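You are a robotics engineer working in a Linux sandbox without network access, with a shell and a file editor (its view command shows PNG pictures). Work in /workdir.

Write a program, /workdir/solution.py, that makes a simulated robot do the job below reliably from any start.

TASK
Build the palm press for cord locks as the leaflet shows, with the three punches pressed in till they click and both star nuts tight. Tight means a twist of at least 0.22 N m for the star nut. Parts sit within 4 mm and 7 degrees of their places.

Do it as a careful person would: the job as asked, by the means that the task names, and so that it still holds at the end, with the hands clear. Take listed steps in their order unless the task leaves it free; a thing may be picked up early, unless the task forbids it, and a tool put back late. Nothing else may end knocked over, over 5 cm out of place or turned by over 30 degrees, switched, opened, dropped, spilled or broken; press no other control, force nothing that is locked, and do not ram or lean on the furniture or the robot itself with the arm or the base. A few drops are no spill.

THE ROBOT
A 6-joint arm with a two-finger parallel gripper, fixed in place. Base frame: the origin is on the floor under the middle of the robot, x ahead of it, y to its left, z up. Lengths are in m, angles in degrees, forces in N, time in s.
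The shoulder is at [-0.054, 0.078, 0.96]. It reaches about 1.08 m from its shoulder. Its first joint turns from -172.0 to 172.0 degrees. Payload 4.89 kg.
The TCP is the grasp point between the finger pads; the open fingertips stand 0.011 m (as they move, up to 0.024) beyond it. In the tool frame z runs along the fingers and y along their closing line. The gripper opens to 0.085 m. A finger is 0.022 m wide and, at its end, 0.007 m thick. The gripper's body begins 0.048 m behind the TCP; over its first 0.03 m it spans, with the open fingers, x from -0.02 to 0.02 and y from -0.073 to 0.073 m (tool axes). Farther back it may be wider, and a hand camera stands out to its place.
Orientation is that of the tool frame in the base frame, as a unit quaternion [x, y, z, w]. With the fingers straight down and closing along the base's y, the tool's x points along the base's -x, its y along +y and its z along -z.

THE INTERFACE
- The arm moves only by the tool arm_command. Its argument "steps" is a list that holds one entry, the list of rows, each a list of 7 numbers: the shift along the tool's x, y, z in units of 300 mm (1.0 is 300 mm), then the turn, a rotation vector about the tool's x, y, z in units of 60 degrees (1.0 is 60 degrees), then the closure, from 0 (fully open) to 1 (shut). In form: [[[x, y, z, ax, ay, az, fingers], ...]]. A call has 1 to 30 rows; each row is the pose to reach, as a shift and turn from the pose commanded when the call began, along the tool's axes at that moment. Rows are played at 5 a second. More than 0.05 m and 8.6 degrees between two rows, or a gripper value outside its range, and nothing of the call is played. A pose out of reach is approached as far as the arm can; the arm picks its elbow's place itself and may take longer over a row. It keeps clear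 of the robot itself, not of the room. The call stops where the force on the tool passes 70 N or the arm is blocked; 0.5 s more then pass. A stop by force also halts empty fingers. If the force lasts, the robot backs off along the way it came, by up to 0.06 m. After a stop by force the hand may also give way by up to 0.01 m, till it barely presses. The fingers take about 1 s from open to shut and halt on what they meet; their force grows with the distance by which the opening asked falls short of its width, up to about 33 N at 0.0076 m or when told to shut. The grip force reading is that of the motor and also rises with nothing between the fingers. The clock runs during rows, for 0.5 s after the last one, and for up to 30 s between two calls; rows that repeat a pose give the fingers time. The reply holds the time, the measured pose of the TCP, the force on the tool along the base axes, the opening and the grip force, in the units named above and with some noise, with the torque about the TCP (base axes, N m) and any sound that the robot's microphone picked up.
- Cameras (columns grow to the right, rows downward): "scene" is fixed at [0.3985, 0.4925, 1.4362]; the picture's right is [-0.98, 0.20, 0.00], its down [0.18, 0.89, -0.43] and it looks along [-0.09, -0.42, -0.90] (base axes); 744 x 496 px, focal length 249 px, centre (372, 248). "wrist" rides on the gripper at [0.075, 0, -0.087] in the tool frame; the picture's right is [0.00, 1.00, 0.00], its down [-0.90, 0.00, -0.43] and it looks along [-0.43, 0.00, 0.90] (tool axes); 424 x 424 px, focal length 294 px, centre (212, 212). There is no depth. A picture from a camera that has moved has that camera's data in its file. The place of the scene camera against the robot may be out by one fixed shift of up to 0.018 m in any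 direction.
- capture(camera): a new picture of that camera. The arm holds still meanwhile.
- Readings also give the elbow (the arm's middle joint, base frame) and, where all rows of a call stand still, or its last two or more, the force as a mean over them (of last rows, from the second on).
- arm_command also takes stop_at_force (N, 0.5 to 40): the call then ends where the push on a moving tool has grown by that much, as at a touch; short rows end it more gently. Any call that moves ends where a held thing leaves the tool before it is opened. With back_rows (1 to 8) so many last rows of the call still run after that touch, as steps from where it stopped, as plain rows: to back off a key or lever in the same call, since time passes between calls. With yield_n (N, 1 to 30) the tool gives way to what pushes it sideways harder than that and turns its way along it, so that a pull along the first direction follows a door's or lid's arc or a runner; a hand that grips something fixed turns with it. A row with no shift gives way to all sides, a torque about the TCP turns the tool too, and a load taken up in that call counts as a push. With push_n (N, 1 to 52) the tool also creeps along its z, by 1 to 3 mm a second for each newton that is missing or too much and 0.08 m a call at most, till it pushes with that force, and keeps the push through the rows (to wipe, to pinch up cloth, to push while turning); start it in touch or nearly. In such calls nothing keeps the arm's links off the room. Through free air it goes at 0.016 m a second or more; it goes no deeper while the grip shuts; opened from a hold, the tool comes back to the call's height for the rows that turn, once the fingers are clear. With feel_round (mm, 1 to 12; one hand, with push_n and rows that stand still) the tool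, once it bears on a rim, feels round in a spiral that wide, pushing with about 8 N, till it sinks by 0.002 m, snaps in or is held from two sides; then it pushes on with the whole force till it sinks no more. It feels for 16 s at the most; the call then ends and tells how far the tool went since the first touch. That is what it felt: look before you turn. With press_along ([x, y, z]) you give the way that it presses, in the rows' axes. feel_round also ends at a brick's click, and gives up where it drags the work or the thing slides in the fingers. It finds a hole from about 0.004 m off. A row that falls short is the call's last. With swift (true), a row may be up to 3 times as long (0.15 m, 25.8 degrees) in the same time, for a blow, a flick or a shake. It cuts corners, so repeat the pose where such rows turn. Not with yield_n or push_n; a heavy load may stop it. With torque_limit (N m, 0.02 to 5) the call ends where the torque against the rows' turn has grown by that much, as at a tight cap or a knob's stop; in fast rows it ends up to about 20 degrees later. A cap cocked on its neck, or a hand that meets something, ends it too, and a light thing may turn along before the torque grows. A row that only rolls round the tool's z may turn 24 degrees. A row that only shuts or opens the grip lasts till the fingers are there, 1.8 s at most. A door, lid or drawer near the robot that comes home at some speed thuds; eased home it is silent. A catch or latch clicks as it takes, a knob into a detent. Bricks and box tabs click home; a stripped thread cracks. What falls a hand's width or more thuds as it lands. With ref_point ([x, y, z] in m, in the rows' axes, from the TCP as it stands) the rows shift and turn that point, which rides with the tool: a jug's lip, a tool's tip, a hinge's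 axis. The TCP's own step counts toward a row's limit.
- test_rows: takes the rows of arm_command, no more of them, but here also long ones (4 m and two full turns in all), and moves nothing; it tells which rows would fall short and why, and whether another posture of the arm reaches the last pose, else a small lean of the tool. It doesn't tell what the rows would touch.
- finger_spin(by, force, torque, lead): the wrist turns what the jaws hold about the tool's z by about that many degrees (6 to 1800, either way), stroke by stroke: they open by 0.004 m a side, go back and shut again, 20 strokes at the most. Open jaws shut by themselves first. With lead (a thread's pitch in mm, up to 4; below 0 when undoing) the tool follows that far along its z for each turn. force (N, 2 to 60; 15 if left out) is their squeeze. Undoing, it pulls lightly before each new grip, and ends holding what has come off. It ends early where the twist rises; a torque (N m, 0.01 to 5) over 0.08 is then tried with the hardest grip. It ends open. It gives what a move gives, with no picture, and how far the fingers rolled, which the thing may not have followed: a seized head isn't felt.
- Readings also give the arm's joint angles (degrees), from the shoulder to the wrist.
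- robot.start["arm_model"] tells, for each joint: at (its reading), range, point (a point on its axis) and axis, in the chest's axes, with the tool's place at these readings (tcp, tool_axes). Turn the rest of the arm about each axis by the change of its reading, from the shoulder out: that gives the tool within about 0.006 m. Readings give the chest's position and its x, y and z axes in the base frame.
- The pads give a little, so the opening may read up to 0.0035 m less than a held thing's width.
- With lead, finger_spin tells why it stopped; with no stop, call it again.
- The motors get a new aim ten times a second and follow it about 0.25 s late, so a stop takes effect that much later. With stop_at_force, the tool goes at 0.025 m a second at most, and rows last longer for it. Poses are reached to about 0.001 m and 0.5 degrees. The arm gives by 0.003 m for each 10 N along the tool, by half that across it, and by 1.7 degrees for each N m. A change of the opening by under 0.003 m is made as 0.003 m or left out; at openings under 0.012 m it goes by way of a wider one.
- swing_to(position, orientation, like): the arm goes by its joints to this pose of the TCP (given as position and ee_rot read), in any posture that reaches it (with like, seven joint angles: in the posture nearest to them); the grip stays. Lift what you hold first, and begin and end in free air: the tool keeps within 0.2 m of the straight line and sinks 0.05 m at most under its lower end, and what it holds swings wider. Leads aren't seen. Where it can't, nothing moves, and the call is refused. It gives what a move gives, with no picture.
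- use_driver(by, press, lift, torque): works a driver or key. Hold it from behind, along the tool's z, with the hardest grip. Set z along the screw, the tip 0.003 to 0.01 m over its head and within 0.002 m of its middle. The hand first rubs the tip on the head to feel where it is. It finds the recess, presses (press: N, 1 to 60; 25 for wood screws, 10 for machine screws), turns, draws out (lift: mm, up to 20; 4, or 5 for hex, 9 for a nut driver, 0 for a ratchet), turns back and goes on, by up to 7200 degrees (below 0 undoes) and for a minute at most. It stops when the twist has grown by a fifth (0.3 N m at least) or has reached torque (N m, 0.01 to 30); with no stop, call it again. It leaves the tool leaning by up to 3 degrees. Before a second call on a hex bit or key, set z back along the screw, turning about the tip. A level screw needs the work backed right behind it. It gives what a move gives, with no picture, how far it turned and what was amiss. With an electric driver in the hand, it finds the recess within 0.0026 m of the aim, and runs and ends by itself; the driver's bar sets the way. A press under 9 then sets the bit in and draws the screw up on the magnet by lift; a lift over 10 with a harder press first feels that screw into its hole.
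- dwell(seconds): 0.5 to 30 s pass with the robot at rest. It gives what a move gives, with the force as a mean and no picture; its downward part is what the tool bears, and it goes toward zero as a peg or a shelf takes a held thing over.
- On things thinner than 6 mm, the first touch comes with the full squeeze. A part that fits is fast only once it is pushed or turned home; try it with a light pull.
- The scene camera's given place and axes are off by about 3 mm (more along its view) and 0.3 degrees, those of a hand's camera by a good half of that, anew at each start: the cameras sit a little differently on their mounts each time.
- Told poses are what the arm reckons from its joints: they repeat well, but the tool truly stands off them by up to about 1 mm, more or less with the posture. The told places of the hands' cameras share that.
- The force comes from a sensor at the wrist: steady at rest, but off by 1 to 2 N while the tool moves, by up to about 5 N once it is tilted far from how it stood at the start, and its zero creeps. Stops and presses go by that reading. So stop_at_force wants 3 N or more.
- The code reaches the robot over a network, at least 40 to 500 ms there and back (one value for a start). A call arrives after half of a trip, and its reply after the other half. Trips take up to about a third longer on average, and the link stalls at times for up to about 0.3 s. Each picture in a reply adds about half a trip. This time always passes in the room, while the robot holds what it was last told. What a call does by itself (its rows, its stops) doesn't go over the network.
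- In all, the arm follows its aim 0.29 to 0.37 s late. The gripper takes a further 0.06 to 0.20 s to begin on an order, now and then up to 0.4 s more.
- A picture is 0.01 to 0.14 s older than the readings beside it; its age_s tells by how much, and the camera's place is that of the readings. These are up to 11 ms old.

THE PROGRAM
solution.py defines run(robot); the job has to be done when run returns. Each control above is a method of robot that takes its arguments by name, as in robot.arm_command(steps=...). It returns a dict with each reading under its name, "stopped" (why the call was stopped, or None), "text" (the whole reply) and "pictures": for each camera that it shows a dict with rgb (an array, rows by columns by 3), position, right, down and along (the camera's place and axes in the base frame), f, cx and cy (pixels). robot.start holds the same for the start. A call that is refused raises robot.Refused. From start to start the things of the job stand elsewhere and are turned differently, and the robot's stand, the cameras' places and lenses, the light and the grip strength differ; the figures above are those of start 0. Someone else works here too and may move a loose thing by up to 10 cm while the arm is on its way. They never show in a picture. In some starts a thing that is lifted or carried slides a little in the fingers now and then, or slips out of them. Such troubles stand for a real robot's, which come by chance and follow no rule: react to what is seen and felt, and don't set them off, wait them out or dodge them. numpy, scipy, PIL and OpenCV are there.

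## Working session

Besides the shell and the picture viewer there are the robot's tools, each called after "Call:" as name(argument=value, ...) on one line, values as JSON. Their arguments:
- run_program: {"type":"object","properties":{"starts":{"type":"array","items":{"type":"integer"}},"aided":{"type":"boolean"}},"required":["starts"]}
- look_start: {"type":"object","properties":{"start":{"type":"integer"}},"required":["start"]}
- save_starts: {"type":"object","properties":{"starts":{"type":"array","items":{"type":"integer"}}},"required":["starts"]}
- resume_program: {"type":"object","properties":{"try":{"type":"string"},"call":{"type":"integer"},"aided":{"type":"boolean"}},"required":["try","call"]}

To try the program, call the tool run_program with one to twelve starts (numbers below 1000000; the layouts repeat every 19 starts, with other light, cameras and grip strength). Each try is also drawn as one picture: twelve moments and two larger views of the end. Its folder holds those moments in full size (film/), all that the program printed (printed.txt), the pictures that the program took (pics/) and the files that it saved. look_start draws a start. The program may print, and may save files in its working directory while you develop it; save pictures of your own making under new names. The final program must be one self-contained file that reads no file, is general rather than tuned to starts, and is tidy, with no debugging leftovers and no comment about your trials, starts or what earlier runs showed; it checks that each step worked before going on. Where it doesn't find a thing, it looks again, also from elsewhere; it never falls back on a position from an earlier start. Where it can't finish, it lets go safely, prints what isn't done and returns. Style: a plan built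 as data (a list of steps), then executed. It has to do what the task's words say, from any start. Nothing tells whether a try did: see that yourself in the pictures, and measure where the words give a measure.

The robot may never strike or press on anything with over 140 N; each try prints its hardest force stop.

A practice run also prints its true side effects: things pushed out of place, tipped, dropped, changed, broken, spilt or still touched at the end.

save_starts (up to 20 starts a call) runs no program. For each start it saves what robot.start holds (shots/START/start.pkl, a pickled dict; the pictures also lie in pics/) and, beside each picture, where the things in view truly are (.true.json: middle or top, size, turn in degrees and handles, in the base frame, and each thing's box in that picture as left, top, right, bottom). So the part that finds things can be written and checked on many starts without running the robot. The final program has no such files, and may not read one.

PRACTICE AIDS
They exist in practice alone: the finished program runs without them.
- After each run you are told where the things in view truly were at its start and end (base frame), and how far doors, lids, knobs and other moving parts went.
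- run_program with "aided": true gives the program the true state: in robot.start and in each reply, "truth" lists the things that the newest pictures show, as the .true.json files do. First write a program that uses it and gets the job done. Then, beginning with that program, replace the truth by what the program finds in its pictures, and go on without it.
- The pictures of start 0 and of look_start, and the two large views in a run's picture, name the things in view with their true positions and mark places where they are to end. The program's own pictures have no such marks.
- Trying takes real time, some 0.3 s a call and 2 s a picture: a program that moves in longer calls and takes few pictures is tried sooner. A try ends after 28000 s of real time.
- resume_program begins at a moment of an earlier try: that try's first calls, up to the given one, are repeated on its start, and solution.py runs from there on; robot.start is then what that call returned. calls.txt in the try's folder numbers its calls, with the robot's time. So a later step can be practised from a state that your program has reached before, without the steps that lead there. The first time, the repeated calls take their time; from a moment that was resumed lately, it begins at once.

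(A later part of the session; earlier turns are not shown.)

Call:
run_program(starts=[111,112,113,114,115,116,117,118,119,120,121,122], aided=true)

```text
start 111: the program ran to its end; ended at 2035 s after 629 calls; force stops 0; side effects: none; picture: runs/023_start111/film.png
truly, at the start (base frame, m): red ram bar middle [0.63, 0.2, 0.755], turned -90.0 degrees; blue bridge middle [0.83, 0.2, 0.755], turned -90.0 degrees; nest cup middle [0.733, 0.579, 0.754], turned -179.0 degrees; nest cup middle [0.734, 0.411, 0.76], turned 171.0 degrees; nest cup middle [0.831, 0.486, 0.76], turned 114.0 degrees; stop collar middle [0.723, 0.455, 0.754], turned 85.0 degrees; die spring middle [0.629, 0.409, 0.767], turned 66.0 degrees; guide bush middle [0.761, -0.01, 0.759], turned -179.0 degrees; stop collar middle [0.685, 0.545, 0.754], turned 116.0 degrees; die spring middle [0.79, 0.569, 0.752], turned -176.0 degrees; guide bush middle [0.623, -0.061, 0.759], turned 179.0 degrees; push rod middle [0.756, -0.108, 0.792], turned -142.0 degrees; punch middle [0.848, 0.327, 0.758], turned -41.0 degrees; punch middle [0.888, 0.199, 0.749], turned 13.0 degrees; punch middle [0.896, 0.01, 0.749], turned 87.0 degrees; star nut middle [0.752, 0.059, 0.757], turned -49.0 degrees
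truly, at the end (base frame, m): red ram bar middle [0.732, 0.201, 0.82], turned -90.0 degrees; blue bridge middle [0.731, 0.201, 0.873], turned -90.0 degrees; nest cup middle [0.731, 0.161, 0.77], turned 107.0 degrees; nest cup middle [0.73, 0.241, 0.77], turned -22.0 degrees; nest cup middle [0.731, 0.2, 0.77], turned -156.0 degrees; stop collar middle [0.731, 0.122, 0.772], turned 81.0 degrees; die spring middle [0.73, 0.121, 0.796], turned 168.0 degrees; guide bush middle [0.731, 0.278, 0.825], turned -77.0 degrees; stop collar middle [0.731, 0.278, 0.772], turned 52.0 degrees; die spring middle [0.733, 0.279, 0.796], turned 99.0 degrees; guide bush middle [0.731, 0.122, 0.825], turned -94.0 degrees; push rod middle [0.732, 0.2, 0.879], turned -59.0 degrees; punch middle [0.732, 0.241, 0.82], turned -63.0 degrees; punch middle [0.732, 0.201, 0.82], turned -115.0 degrees; punch middle [0.732, 0.161, 0.82], turned 46.0 degrees; star nut middle [0.731, 0.278, 0.887], turned 77.0 degrees
The press is built.

start 112: the program ran to its end; ended at 1835 s after 530 calls; force stops 0; side effects: none; picture: runs/023_start112/film.png
truly, at the start (base frame, m): red ram bar middle [0.53, 0.3, 0.755], turned -90.0 degrees; blue bridge middle [0.788, 0.351, 0.753], turned 158.0 degrees; nest cup middle [0.554, 0.44, 0.76], turned 115.0 degrees; nest cup middle [0.628, 0.545, 0.76], turned -84.0 degrees; nest cup middle [0.832, 0.466, 0.751], turned 56.0 degrees; stop collar middle [0.569, 0.542, 0.754], turned -136.0 degrees; die spring middle [0.629, 0.602, 0.767], turned -110.0 degrees; guide bush middle [0.594, -0.034, 0.759], turned -65.0 degrees; stop collar middle [0.496, 0.66, 0.751], turned 150.0 degrees; die spring middle [0.739, 0.636, 0.767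], turned -144.0 degrees; guide bush middle [0.455, 0.148, 0.75], turned 13.0 degrees; push rod middle [0.654, 0.012, 0.792], turned -168.0 degrees; punch middle [0.772, 0.259, 0.753], turned -11.0 degrees; punch middle [0.746, 0.085, 0.758], turned 64.0 degrees; punch middle [0.75, 0.005, 0.758], turned 21.0 degrees; star nut middle [0.532, -0.021, 0.757], turned -56.0 degrees
truly, at the end (base frame, m): red ram bar middle [0.629, 0.3, 0.82], turned -91.0 degrees; blue bridge middle [0.629, 0.301, 0.873], turned 90.0 degrees; nest cup middle [0.629, 0.261, 0.77], turned -125.0 degrees; nest cup middle [0.629, 0.34, 0.77], turned 158.0 degrees; nest cup middle [0.629, 0.301, 0.77], turned 176.0 degrees; stop collar middle [0.63, 0.378, 0.772], turned -132.0 degrees; die spring middle [0.63, 0.221, 0.796], turned 156.0 degrees; guide bush middle [0.63, 0.378, 0.825], turned -102.0 degrees; stop collar middle [0.63, 0.222, 0.772], turned 126.0 degrees; die spring middle [0.632, 0.378, 0.796], turned 154.0 degrees; guide bush middle [0.629, 0.222, 0.825], turned 13.0 degrees; push rod middle [0.628, 0.301, 0.879], turned -96.0 degrees; punch middle [0.629, 0.3, 0.82], turned 174.0 degrees; punch middle [0.63, 0.34, 0.82], turned -62.0 degrees; punch middle [0.629, 0.26, 0.82], turned 86.0 degrees; star nut middle [0.629, 0.222, 0.887], turned -105.0 degrees
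The press is built.

start 113: the program ran to its end; ended at 1882 s after 554 calls; force stops 0; side effects: none; picture: runs/023_start113/film.png
truly, at the start (base frame, m): red ram bar middle [0.652, 0.299, 0.755], turned 89.0 degrees; blue bridge middle [0.873, 0.298, 0.753], turned 83.0 degrees; nest cup middle [0.631, 0.481, 0.76], turned 52.0 degrees; nest cup middle [0.693, 0.527, 0.76], turned 152.0 degrees; nest cup middle [0.809, 0.298, 0.76], turned -5.0 degrees; stop collar middle [0.841, 0.597, 0.754], turned -138.0 degrees; die spring middle [0.605, 0.434, 0.767], turned 95.0 degrees; guide bush middle [0.719, -0.093, 0.759], turned 20.0 degrees; stop collar middle [0.715, 0.48, 0.754], turned -95.0 degrees; die spring middle [0.642, 0.564, 0.767], turned 81.0 degrees; guide bush middle [0.637, -0.083, 0.759], turned -6.0 degrees; push rod middle [0.643, 0.014, 0.792], turned -18.0 degrees; punch middle [0.921, 0.164, 0.749], turned 109.0 degrees; punch middle [0.91, 0.087, 0.749], turned -134.0 degrees; punch middle [0.847, 0.104, 0.758], turned 89.0 degrees; star nut middle [0.705, -0.011, 0.757], turned -33.0 degrees
truly, at the end (base frame, m): red ram bar middle [0.729, 0.25, 0.82], turned 90.0 degrees; blue bridge middle [0.729, 0.251, 0.873], turned 90.0 degrees; nest cup middle [0.729, 0.29, 0.77], turned -75.0 degrees; nest cup middle [0.729, 0.21, 0.77], turned -15.0 degrees; nest cup middle [0.729, 0.251, 0.77], turned 115.0 degrees; stop collar middle [0.73, 0.328, 0.772], turned 166.0 degrees; guide bush middle [0.73, 0.172, 0.825], turned -137.0 degrees; stop collar middle [0.73, 0.172, 0.772], turned -69.0 degrees; die spring middle [0.729, 0.328, 0.796], turned 34.0 degrees; guide bush middle [0.73, 0.328, 0.825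], turned -91.0 degrees; push rod middle [0.73, 0.251, 0.879], turned 76.0 degrees; punch middle [0.729, 0.21, 0.82], turned 80.0 degrees; punch middle [0.729, 0.25, 0.82], turned -177.0 degrees; punch middle [0.729, 0.29, 0.82], turned -50.0 degrees; star nut middle [0.73, 0.328, 0.887], turned -103.0 degrees; star nut middle [0.73, 0.172, 0.887], turned 130.0 degrees
The press is built.

start 114: the program ran to its end; ended at 1593 s after 450 calls; force stops 0; side effects: none; picture: runs/023_start114/film.png
truly, at the start (base frame, m): red ram bar middle [0.58, 0.3, 0.755], turned -90.0 degrees; blue bridge middle [0.82, 0.417, 0.754], turned -71.0 degrees; nest cup middle [0.66, 0.607, 0.76], turned 12.0 degrees; nest cup middle [0.583, 0.647, 0.76], turned 75.0 degrees; nest cup middle [0.888, 0.286, 0.751], turned 10.0 degrees; stop collar middle [0.674, 0.54, 0.754], turned 89.0 degrees; die spring middle [0.799, 0.642, 0.767], turned -166.0 degrees; guide bush middle [0.499, 0.01, 0.75], turned -74.0 degrees; stop collar middle [0.692, 0.467, 0.754], turned -159.0 degrees; die spring middle [0.564, 0.498, 0.767], turned -40.0 degrees; guide bush middle [0.715, -0.002, 0.759], turned -164.0 degrees; push rod middle [0.648, 0.008, 0.792], turned -10.0 degrees; punch middle [0.804, 0.042, 0.758], turned -8.0 degrees; punch middle [0.839, 0.273, 0.749], turned -6.0 degrees; punch middle [0.845, 0.089, 0.749], turned 131.0 degrees; star nut middle [0.567, 0.442, 0.757], turned -135.0 degrees
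truly, at the end (base frame, m): red ram bar middle [0.682, 0.299, 0.82], turned -90.0 degrees; blue bridge middle [0.681, 0.3, 0.873], turned -90.0 degrees; nest cup middle [0.681, 0.3, 0.77], turned 132.0 degrees; nest cup middle [0.681, 0.26, 0.77], turned -90.0 degrees; nest cup middle [0.681, 0.34, 0.77], turned -109.0 degrees; stop collar middle [0.681, 0.222, 0.772], turned -175.0 degrees; die spring middle [0.682, 0.379, 0.796], turned -12.0 degrees; guide bush middle [0.681, 0.222, 0.825], turned 75.0 degrees; stop collar middle [0.681, 0.378, 0.772], turned 42.0 degrees; die spring middle [0.682, 0.221, 0.796], turned 73.0 degrees; guide bush middle [0.681, 0.378, 0.825], turned -75.0 degrees; push rod middle [0.682, 0.3, 0.879], turned 88.0 degrees; punch middle [0.682, 0.339, 0.82], turned -146.0 degrees; punch middle [0.682, 0.299, 0.82], turned -41.0 degrees; punch middle [0.682, 0.259, 0.82], turned 131.0 degrees; star nut middle [0.681, 0.222, 0.887], turned 128.0 degrees
The press is built.

start 115: the program ran to its end; ended at 1717 s after 488 calls; force stops 0; side effects: none; picture: runs/023_start115/film.png
truly, at the start (base frame, m): red ram bar middle [0.68, 0.3, 0.755], turned -90.0 degrees; blue bridge middle [0.941, 0.087, 0.752], turned -124.0 degrees; nest cup middle [0.67, 0.663, 0.755], turned 120.0 degrees; nest cup middle [0.826, 0.48, 0.76], turned -36.0 degrees; nest cup middle [0.995, 0.25, 0.751], turned 25.0 degrees; stop collar middle [0.742, 0.633, 0.754], turned -10.0 degrees; die spring middle [0.76, 0.546, 0.767], turned -69.0 degrees; guide bush middle [0.802, 0.163, 0.759], turned 144.0 degrees; stop collar middle [0.684, 0.571, 0.754], turned -54.0 degrees; die spring middle [0.872, 0.629, 0.767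], turned 126.0 degrees; guide bush middle [0.759, -0.044, 0.759], turned -24.0 degrees; push rod middle [0.76, 0.017, 0.792], turned -104.0 degrees; punch middle [0.906, 0.341, 0.758], turned -5.0 degrees; punch middle [0.961, 0.339, 0.749], turned -153.0 degrees; punch middle [0.85, 0.03, 0.765], turned -90.0 degrees; star nut middle [0.674, 0.005, 0.757], turned -165.0 degrees
truly, at the end (base frame, m): red ram bar middle [0.779, 0.299, 0.82], turned -90.0 degrees; blue bridge middle [0.779, 0.3, 0.873], turned -91.0 degrees; nest cup middle [0.78, 0.299, 0.77], turned 30.0 degrees; nest cup middle [0.778, 0.259, 0.77], turned -36.0 degrees; nest cup middle [0.78, 0.339, 0.77], turned 105.0 degrees; stop collar middle [0.779, 0.221, 0.772], turned -45.0 degrees; guide bush middle [0.78, 0.378, 0.825], turned -78.0 degrees; stop collar middle [0.78, 0.378, 0.772], turned 16.0 degrees; die spring middle [0.777, 0.222, 0.796], turned -132.0 degrees; guide bush middle [0.779, 0.222, 0.825], turned -25.0 degrees; push rod middle [0.778, 0.299, 0.879], turned -17.0 degrees; punch middle [0.779, 0.299, 0.82], turned 177.0 degrees; punch middle [0.779, 0.259, 0.82], turned 107.0 degrees; punch middle [0.779, 0.339, 0.82], turned -101.0 degrees; star nut middle [0.779, 0.222, 0.887], turned -132.0 degrees; star nut middle [0.78, 0.378, 0.887], turned -113.0 degrees
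The press is built.

start 116: the program ran to its end; ended at 1669 s after 441 calls; force stops 0; side effects: none; picture: runs/023_start116/film.png
truly, at the start (base frame, m): red ram bar middle [0.5, 0.357, 0.755], turned 89.0 degrees; blue bridge middle [0.767, 0.328, 0.755], turned 65.0 degrees; nest cup middle [0.588, 0.44, 0.76], turned 5.0 degrees; nest cup middle [0.607, 0.644, 0.76], turned 125.0 degrees; nest cup middle [0.712, 0.538, 0.76], turned -136.0 degrees; stop collar middle [0.563, 0.549, 0.754], turned 61.0 degrees; die spring middle [0.715, 0.625, 0.767], turned -1.0 degrees; guide bush middle [0.552, 0.075, 0.759], turned 121.0 degrees; stop collar middle [0.763, 0.629, 0.754], turned -123.0 degrees; die spring middle [0.608, 0.598, 0.767], turned -91.0 degrees; guide bush middle [0.446, 0.043, 0.75], turned 106.0 degrees; push rod middle [0.629, 0.13, 0.792], turned 147.0 degrees; punch middle [0.741, 0.149, 0.758], turned 26.0 degrees; punch middle [0.803, 0.191, 0.749], turned 147.0 degrees; punch middle [0.747, 0.1, 0.758], turned -130.0 degrees; star nut middle [0.525, 0.182, 0.757], turned 75.0 degrees
truly, at the end (base frame, m): red ram bar middle [0.631, 0.3, 0.82], turned 90.0 degrees; blue bridge middle [0.631, 0.3, 0.873], turned 90.0 degrees; nest cup middle [0.63, 0.3, 0.77], turned -114.0 degrees; nest cup middle [0.63, 0.341, 0.77], turned -42.0 degrees; nest cup middle [0.631, 0.259, 0.77], turned -16.0 degrees; stop collar middle [0.63, 0.222, 0.772], turned 72.0 degrees; die spring middle [0.63, 0.38, 0.796], turned -125.0 degrees; guide bush middle [0.631, 0.378, 0.825], turned -147.0 degrees; stop collar middle [0.63, 0.379, 0.772], turned -72.0 degrees; die spring middle [0.629, 0.222, 0.796], turned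 42.0 degrees; guide bush middle [0.63, 0.222, 0.825], turned -135.0 degrees; push rod middle [0.631, 0.3, 0.879], turned -118.0 degrees; punch middle [0.631, 0.34, 0.82], turned -78.0 degrees; punch middle [0.631, 0.3, 0.82], turned -147.0 degrees; punch middle [0.63, 0.26, 0.82], turned 29.0 degrees; star nut middle [0.63, 0.222, 0.887], turned 140.0 degrees
The press is built.

start 117: the program ran to its end; ended at 1719 s after 493 calls; force stops 0; side effects: none; picture: runs/023_start117/film.png
truly, at the start (base frame, m): red ram bar middle [0.63, 0.2, 0.755], turned -90.0 degrees; blue bridge middle [0.83, 0.2, 0.755], turned -90.0 degrees; nest cup middle [0.605, 0.391, 0.76], turned -157.0 degrees; nest cup middle [0.762, 0.474, 0.76], turned -73.0 degrees; nest cup middle [0.826, 0.438, 0.76], turned -156.0 degrees; stop collar middle [0.685, 0.519, 0.754], turned 83.0 degrees; die spring middle [0.616, 0.33, 0.767], turned 58.0 degrees; guide bush middle [0.75, -0.013, 0.759], turned 40.0 degrees; stop collar middle [0.845, 0.521, 0.754], turned 153.0 degrees; die spring middle [0.602, 0.521, 0.767], turned 34.0 degrees; guide bush middle [0.767, -0.141, 0.759], turned -164.0 degrees; push rod middle [0.661, -0.13, 0.792], turned 177.0 degrees; punch middle [0.879, 0.246, 0.749], turned 42.0 degrees; punch middle [0.916, -0.001, 0.749], turned 93.0 degrees; punch middle [0.91, -0.02, 0.749], turned -161.0 degrees; star nut middle [0.584, 0.026, 0.752], turned -44.0 degrees
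truly, at the end (base frame, m): red ram bar middle [0.731, 0.199, 0.82], turned -90.0 degrees; blue bridge middle [0.731, 0.199, 0.873], turned -90.0 degrees; nest cup middle [0.73, 0.159, 0.77], turned -41.0 degrees; nest cup middle [0.731, 0.24, 0.77], turned -11.0 degrees; nest cup middle [0.731, 0.199, 0.77], turned -37.0 degrees; stop collar middle [0.731, 0.122, 0.772], turned 74.0 degrees; die spring middle [0.732, 0.279, 0.796], turned 49.0 degrees; guide bush middle [0.731, 0.122, 0.825], turned 132.0 degrees; stop collar middle [0.731, 0.278, 0.772], turned 42.0 degrees; die spring middle [0.73, 0.12, 0.796], turned 47.0 degrees; guide bush middle [0.731, 0.277, 0.825], turned -89.0 degrees; push rod middle [0.731, 0.199, 0.879], turned -91.0 degrees; punch middle [0.731, 0.199, 0.82], turned -62.0 degrees; punch middle [0.731, 0.159, 0.82], turned 131.0 degrees; punch middle [0.731, 0.239, 0.82], turned -104.0 degrees; star nut middle [0.73, 0.122, 0.887], turned 19.0 degrees
The press is built.

start 118: the program ran to its end; ended at 1485 s after 422 calls; force stops 0; side effects: none; picture: runs/023_start118/film.png
truly, at the start (base frame, m): red ram bar middle [0.53, 0.25, 0.755], turned -90.0 degrees; blue bridge middle [0.77, 0.277, 0.753], turned 87.0 degrees; nest cup middle [0.576, 0.395, 0.76], turned -104.0 degrees; nest cup middle [0.677, 0.611, 0.756], turned 116.0 degrees; nest cup middle [0.837, 0.201, 0.751], turned -108.0 degrees; stop collar middle [0.56, 0.606, 0.752], turned 74.0 degrees; die spring middle [0.635, 0.476, 0.767], turned 136.0 degrees; guide bush middle [0.54, -0.083, 0.759], turned 10.0 degrees; stop collar middle [0.621, 0.532, 0.754], turned -56.0 degrees; die spring middle [0.475, 0.433, 0.752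], turned 87.0 degrees; guide bush middle [0.567, 0.028, 0.759], turned 2.0 degrees; push rod middle [0.614, -0.09, 0.792], turned 100.0 degrees; punch middle [0.74, 0.146, 0.758], turned -157.0 degrees; punch middle [0.704, 0.259, 0.758], turned 19.0 degrees; punch middle [0.795, 0.072, 0.749], turned -57.0 degrees; star nut middle [0.578, 0.085, 0.757], turned -74.0 degrees
truly, at the end (base frame, m): red ram bar middle [0.63, 0.251, 0.82], turned -90.0 degrees; blue bridge middle [0.63, 0.251, 0.873], turned -90.0 degrees; nest cup middle [0.63, 0.251, 0.77], turned 135.0 degrees; nest cup middle [0.63, 0.21, 0.77], turned -63.0 degrees; nest cup middle [0.63, 0.291, 0.77], turned -31.0 degrees; stop collar middle [0.631, 0.328, 0.772], turned -47.0 degrees; die spring middle [0.631, 0.171, 0.796], turned 3.0 degrees; guide bush middle [0.63, 0.328, 0.825], turned 95.0 degrees; stop collar middle [0.631, 0.172, 0.772], turned 11.0 degrees; die spring middle [0.631, 0.329, 0.796], turned 67.0 degrees; guide bush middle [0.63, 0.173, 0.825], turned 94.0 degrees; push rod middle [0.631, 0.252, 0.879], turned -175.0 degrees; punch middle [0.63, 0.211, 0.82], turned -78.0 degrees; punch middle [0.63, 0.291, 0.82], turned -108.0 degrees; punch middle [0.63, 0.251, 0.82], turned -160.0 degrees; star nut middle [0.63, 0.328, 0.887], turned -42.0 degrees
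The press is built.

start 119: the program ran to its end; ended at 2818 s after 931 calls; force stops 0; side effects: none; picture: runs/023_start119/film.png
truly, at the start (base frame, m): red ram bar middle [0.58, 0.25, 0.755], turned -90.0 degrees; blue bridge middle [0.846, 0.344, 0.753], turned 139.0 degrees; nest cup middle [0.772, 0.58, 0.76], turned 36.0 degrees; nest cup middle [0.627, 0.612, 0.755], turned -67.0 degrees; nest cup middle [0.805, 0.516, 0.76], turned 45.0 degrees; stop collar middle [0.667, 0.418, 0.754], turned 180.0 degrees; die spring middle [0.584, 0.387, 0.767], turned -75.0 degrees; guide bush middle [0.584, 0.081, 0.759], turned -148.0 degrees; stop collar middle [0.706, 0.577, 0.754], turned -132.0 degrees; die spring middle [0.73, 0.423, 0.767], turned 63.0 degrees; guide bush middle [0.686, 0.094, 0.759], turned 175.0 degrees; push rod middle [0.75, -0.07, 0.792], turned -90.0 degrees; punch middle [0.882, 0.158, 0.749], turned 18.0 degrees; punch middle [0.764, 0.169, 0.758], turned 7.0 degrees; punch middle [0.853, 0.036, 0.749], turned 120.0 degrees; star nut middle [0.644, -0.111, 0.752], turned -113.0 degrees
truly, at the end (base frame, m): red ram bar middle [0.58, 0.25, 0.755], turned -90.0 degrees; blue bridge middle [0.847, 0.344, 0.753], turned 139.0 degrees; nest cup middle [0.679, 0.25, 0.77], turned 122.0 degrees; nest cup middle [0.653, -0.066, 0.76], turned 53.0 degrees; nest cup middle [0.68, 0.211, 0.77], turned -45.0 degrees; stop collar middle [0.667, 0.418, 0.754], turned 180.0 degrees; die spring middle [0.584, 0.387, 0.767], turned -75.0 degrees; guide bush middle [0.584, 0.081, 0.759], turned -148.0 degrees; stop collar middle [0.706, 0.577, 0.754], turned -132.0 degrees; die spring middle [0.73, 0.423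, 0.767], turned 64.0 degrees; guide bush middle [0.686, 0.094, 0.759], turned 175.0 degrees; push rod middle [0.75, -0.07, 0.792], turned -90.0 degrees; punch middle [0.882, 0.158, 0.749], turned 18.0 degrees; punch middle [0.764, 0.169, 0.758], turned 7.0 degrees; punch middle [0.853, 0.036, 0.749], turned 120.0 degrees; star nut middle [0.644, -0.111, 0.752], turned -112.0 degrees
Stopped: no cup could be brought to its place. Not done: put a nest cup into its pocket; put a stop collar onto its post; put a stop collar onto its post; put a die spring onto its post; put a die spring onto its post; lay the ram onto the springs; put a guide bush into the ram; put a guide bush into the ram; put a punch into the ram; press that punch till it clicks; put a punch into the ram; press that punch till it clicks; put a punch into the ram; press that punch till it clicks; lay the bridge onto the posts; screw a star nut tight; screw a star nut tight; put the push rod through the bridge

start 120: the program ran to its end; ended at 1807 s after 581 calls; force stops 0; side effects: none; picture: runs/023_start120/film.png
truly, at the start (base frame, m): red ram bar middle [0.539, 0.336, 0.754], turned 106.0 degrees; blue bridge middle [0.863, 0.198, 0.746], turned 93.0 degrees; nest cup middle [0.595, 0.596, 0.76], turned 98.0 degrees; nest cup middle [0.651, 0.482, 0.76], turned -4.0 degrees; nest cup middle [0.84, 0.505, 0.751], turned -159.0 degrees; stop collar middle [0.547, 0.562, 0.754], turned 58.0 degrees; die spring middle [0.715, 0.62, 0.767], turned 123.0 degrees; guide bush middle [0.583, -0.012, 0.759], turned 26.0 degrees; stop collar middle [0.729, 0.537, 0.754], turned 87.0 degrees; die spring middle [0.649, 0.554, 0.767], turned -55.0 degrees; guide bush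 middle [0.546, 0.042, 0.759], turned -106.0 degrees; push rod middle [0.604, 0.046, 0.792], turned 69.0 degrees; punch middle [0.839, 0.399, 0.749], turned -68.0 degrees; punch middle [0.835, 0.014, 0.749], turned -177.0 degrees; punch middle [0.804, -0.012, 0.758], turned -4.0 degrees; star nut middle [0.691, 0.059, 0.757], turned 52.0 degrees
truly, at the end (base frame, m): red ram bar middle [0.682, 0.301, 0.82], turned 90.0 degrees; blue bridge middle [0.682, 0.299, 0.873], turned -90.0 degrees; nest cup middle [0.682, 0.3, 0.77], turned -141.0 degrees; nest cup middle [0.681, 0.26, 0.77], turned 115.0 degrees; nest cup middle [0.682, 0.34, 0.77], turned -44.0 degrees; stop collar middle [0.681, 0.378, 0.772], turned 164.0 degrees; die spring middle [0.682, 0.223, 0.796], turned -8.0 degrees; guide bush middle [0.682, 0.378, 0.825], turned 49.0 degrees; stop collar middle [0.681, 0.222, 0.772], turned 179.0 degrees; die spring middle [0.681, 0.376, 0.796], turned -135.0 degrees; guide bush middle [0.681, 0.222, 0.825], turned -15.0 degrees; push rod middle [0.682, 0.3, 0.879], turned -46.0 degrees; punch middle [0.682, 0.301, 0.82], turned -92.0 degrees; punch middle [0.682, 0.261, 0.82], turned 117.0 degrees; punch middle [0.682, 0.341, 0.82], turned -72.0 degrees; star nut middle [0.681, 0.378, 0.887], turned 134.0 degrees
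The press is built.

start 121: the program ran to its end; ended at 1749 s after 505 calls; force stops 0; side effects: none; picture: runs/023_start121/film.png
truly, at the start (base frame, m): red ram bar middle [0.601, 0.193, 0.755], turned 69.0 degrees; blue bridge middle [0.921, 0.227, 0.751], turned 139.0 degrees; nest cup middle [0.695, 0.418, 0.76], turned 93.0 degrees; nest cup middle [0.712, 0.5, 0.76], turned 144.0 degrees; nest cup middle [0.82, 0.438, 0.76], turned 161.0 degrees; stop collar middle [0.623, 0.357, 0.754], turned -46.0 degrees; die spring middle [0.639, 0.547, 0.767], turned 92.0 degrees; guide bush middle [0.678, -0.188, 0.75], turned -48.0 degrees; stop collar middle [0.616, 0.45, 0.754], turned -147.0 degrees; die spring middle [0.761, 0.378, 0.767], turned -170.0 degrees; guide bush middle [0.718, 0.042, 0.759], turned 89.0 degrees; push rod middle [0.686, -0.087, 0.792], turned -155.0 degrees; punch middle [0.841, -0.02, 0.758], turned -55.0 degrees; punch middle [0.905, 0.083, 0.749], turned 96.0 degrees; punch middle [0.903, 0.13, 0.749], turned 107.0 degrees; star nut middle [0.584, 0.042, 0.752], turned -164.0 degrees
truly, at the end (base frame, m): red ram bar middle [0.732, 0.199, 0.82], turned 90.0 degrees; blue bridge middle [0.731, 0.2, 0.873], turned 90.0 degrees; nest cup middle [0.731, 0.159, 0.77], turned -147.0 degrees; nest cup middle [0.731, 0.24, 0.77], turned 143.0 degrees; nest cup middle [0.731, 0.199, 0.77], turned -4.0 degrees; stop collar middle [0.73, 0.122, 0.772], turned 10.0 degrees; die spring middle [0.729, 0.277, 0.796], turned -19.0 degrees; guide bush middle [0.731, 0.278, 0.825], turned 105.0 degrees; stop collar middle [0.73, 0.278, 0.772], turned -80.0 degrees; die spring middle [0.73, 0.121, 0.796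], turned -44.0 degrees; guide bush middle [0.731, 0.122, 0.825], turned -60.0 degrees; push rod middle [0.732, 0.199, 0.879], turned -71.0 degrees; punch middle [0.732, 0.239, 0.82], turned 57.0 degrees; punch middle [0.731, 0.159, 0.82], turned 70.0 degrees; punch middle [0.732, 0.199, 0.82], turned 173.0 degrees; star nut middle [0.731, 0.278, 0.887], turned 18.0 degrees
The press is built.

start 122: the program ran to its end; ended at 1790 s after 513 calls; force stops 0; side effects: none; picture: runs/023_start122/film.png
truly, at the start (base frame, m): red ram bar middle [0.569, 0.272, 0.755], turned -69.0 degrees; blue bridge middle [0.8, 0.118, 0.755], turned -83.0 degrees; nest cup middle [0.657, 0.579, 0.76], turned 87.0 degrees; nest cup middle [0.67, 0.495, 0.76], turned 57.0 degrees; nest cup middle [0.917, 0.484, 0.751], turned -114.0 degrees; stop collar middle [0.54, 0.623, 0.752], turned -78.0 degrees; die spring middle [0.608, 0.437, 0.767], turned -156.0 degrees; guide bush middle [0.587, 0.128, 0.759], turned -103.0 degrees; stop collar middle [0.74, 0.636, 0.754], turned -16.0 degrees; die spring middle [0.637, 0.627, 0.767], turned -12.0 degrees; guide bush middle [0.658, 0.123, 0.759], turned -124.0 degrees; push rod middle [0.75, -0.02, 0.792], turned -90.0 degrees; punch middle [0.777, 0.253, 0.758], turned 41.0 degrees; punch middle [0.877, 0.31, 0.749], turned 18.0 degrees; punch middle [0.748, 0.173, 0.758], turned 118.0 degrees; star nut middle [0.585, 0.011, 0.757], turned -174.0 degrees
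truly, at the end (base frame, m): red ram bar middle [0.682, 0.3, 0.82], turned -90.0 degrees; blue bridge middle [0.681, 0.3, 0.873], turned 90.0 degrees; nest cup middle [0.681, 0.3, 0.77], turned -34.0 degrees; nest cup middle [0.681, 0.341, 0.77], turned -63.0 degrees; nest cup middle [0.681, 0.26, 0.77], turned -177.0 degrees; stop collar middle [0.681, 0.222, 0.772], turned 165.0 degrees; die spring middle [0.68, 0.379, 0.796], turned 105.0 degrees; guide bush middle [0.681, 0.222, 0.825], turned -13.0 degrees; stop collar middle [0.681, 0.379, 0.772], turned 3.0 degrees; die spring middle [0.683, 0.223, 0.796], turned -129.0 degrees; guide bush middle [0.681, 0.378, 0.825], turned -29.0 degrees; push rod middle [0.682, 0.301, 0.879], turned 12.0 degrees; punch middle [0.682, 0.3, 0.82], turned 154.0 degrees; punch middle [0.682, 0.26, 0.82], turned -15.0 degrees; punch middle [0.682, 0.34, 0.82], turned -92.0 degrees; star nut middle [0.681, 0.222, 0.887], turned -171.0 degrees
The press is built.
```

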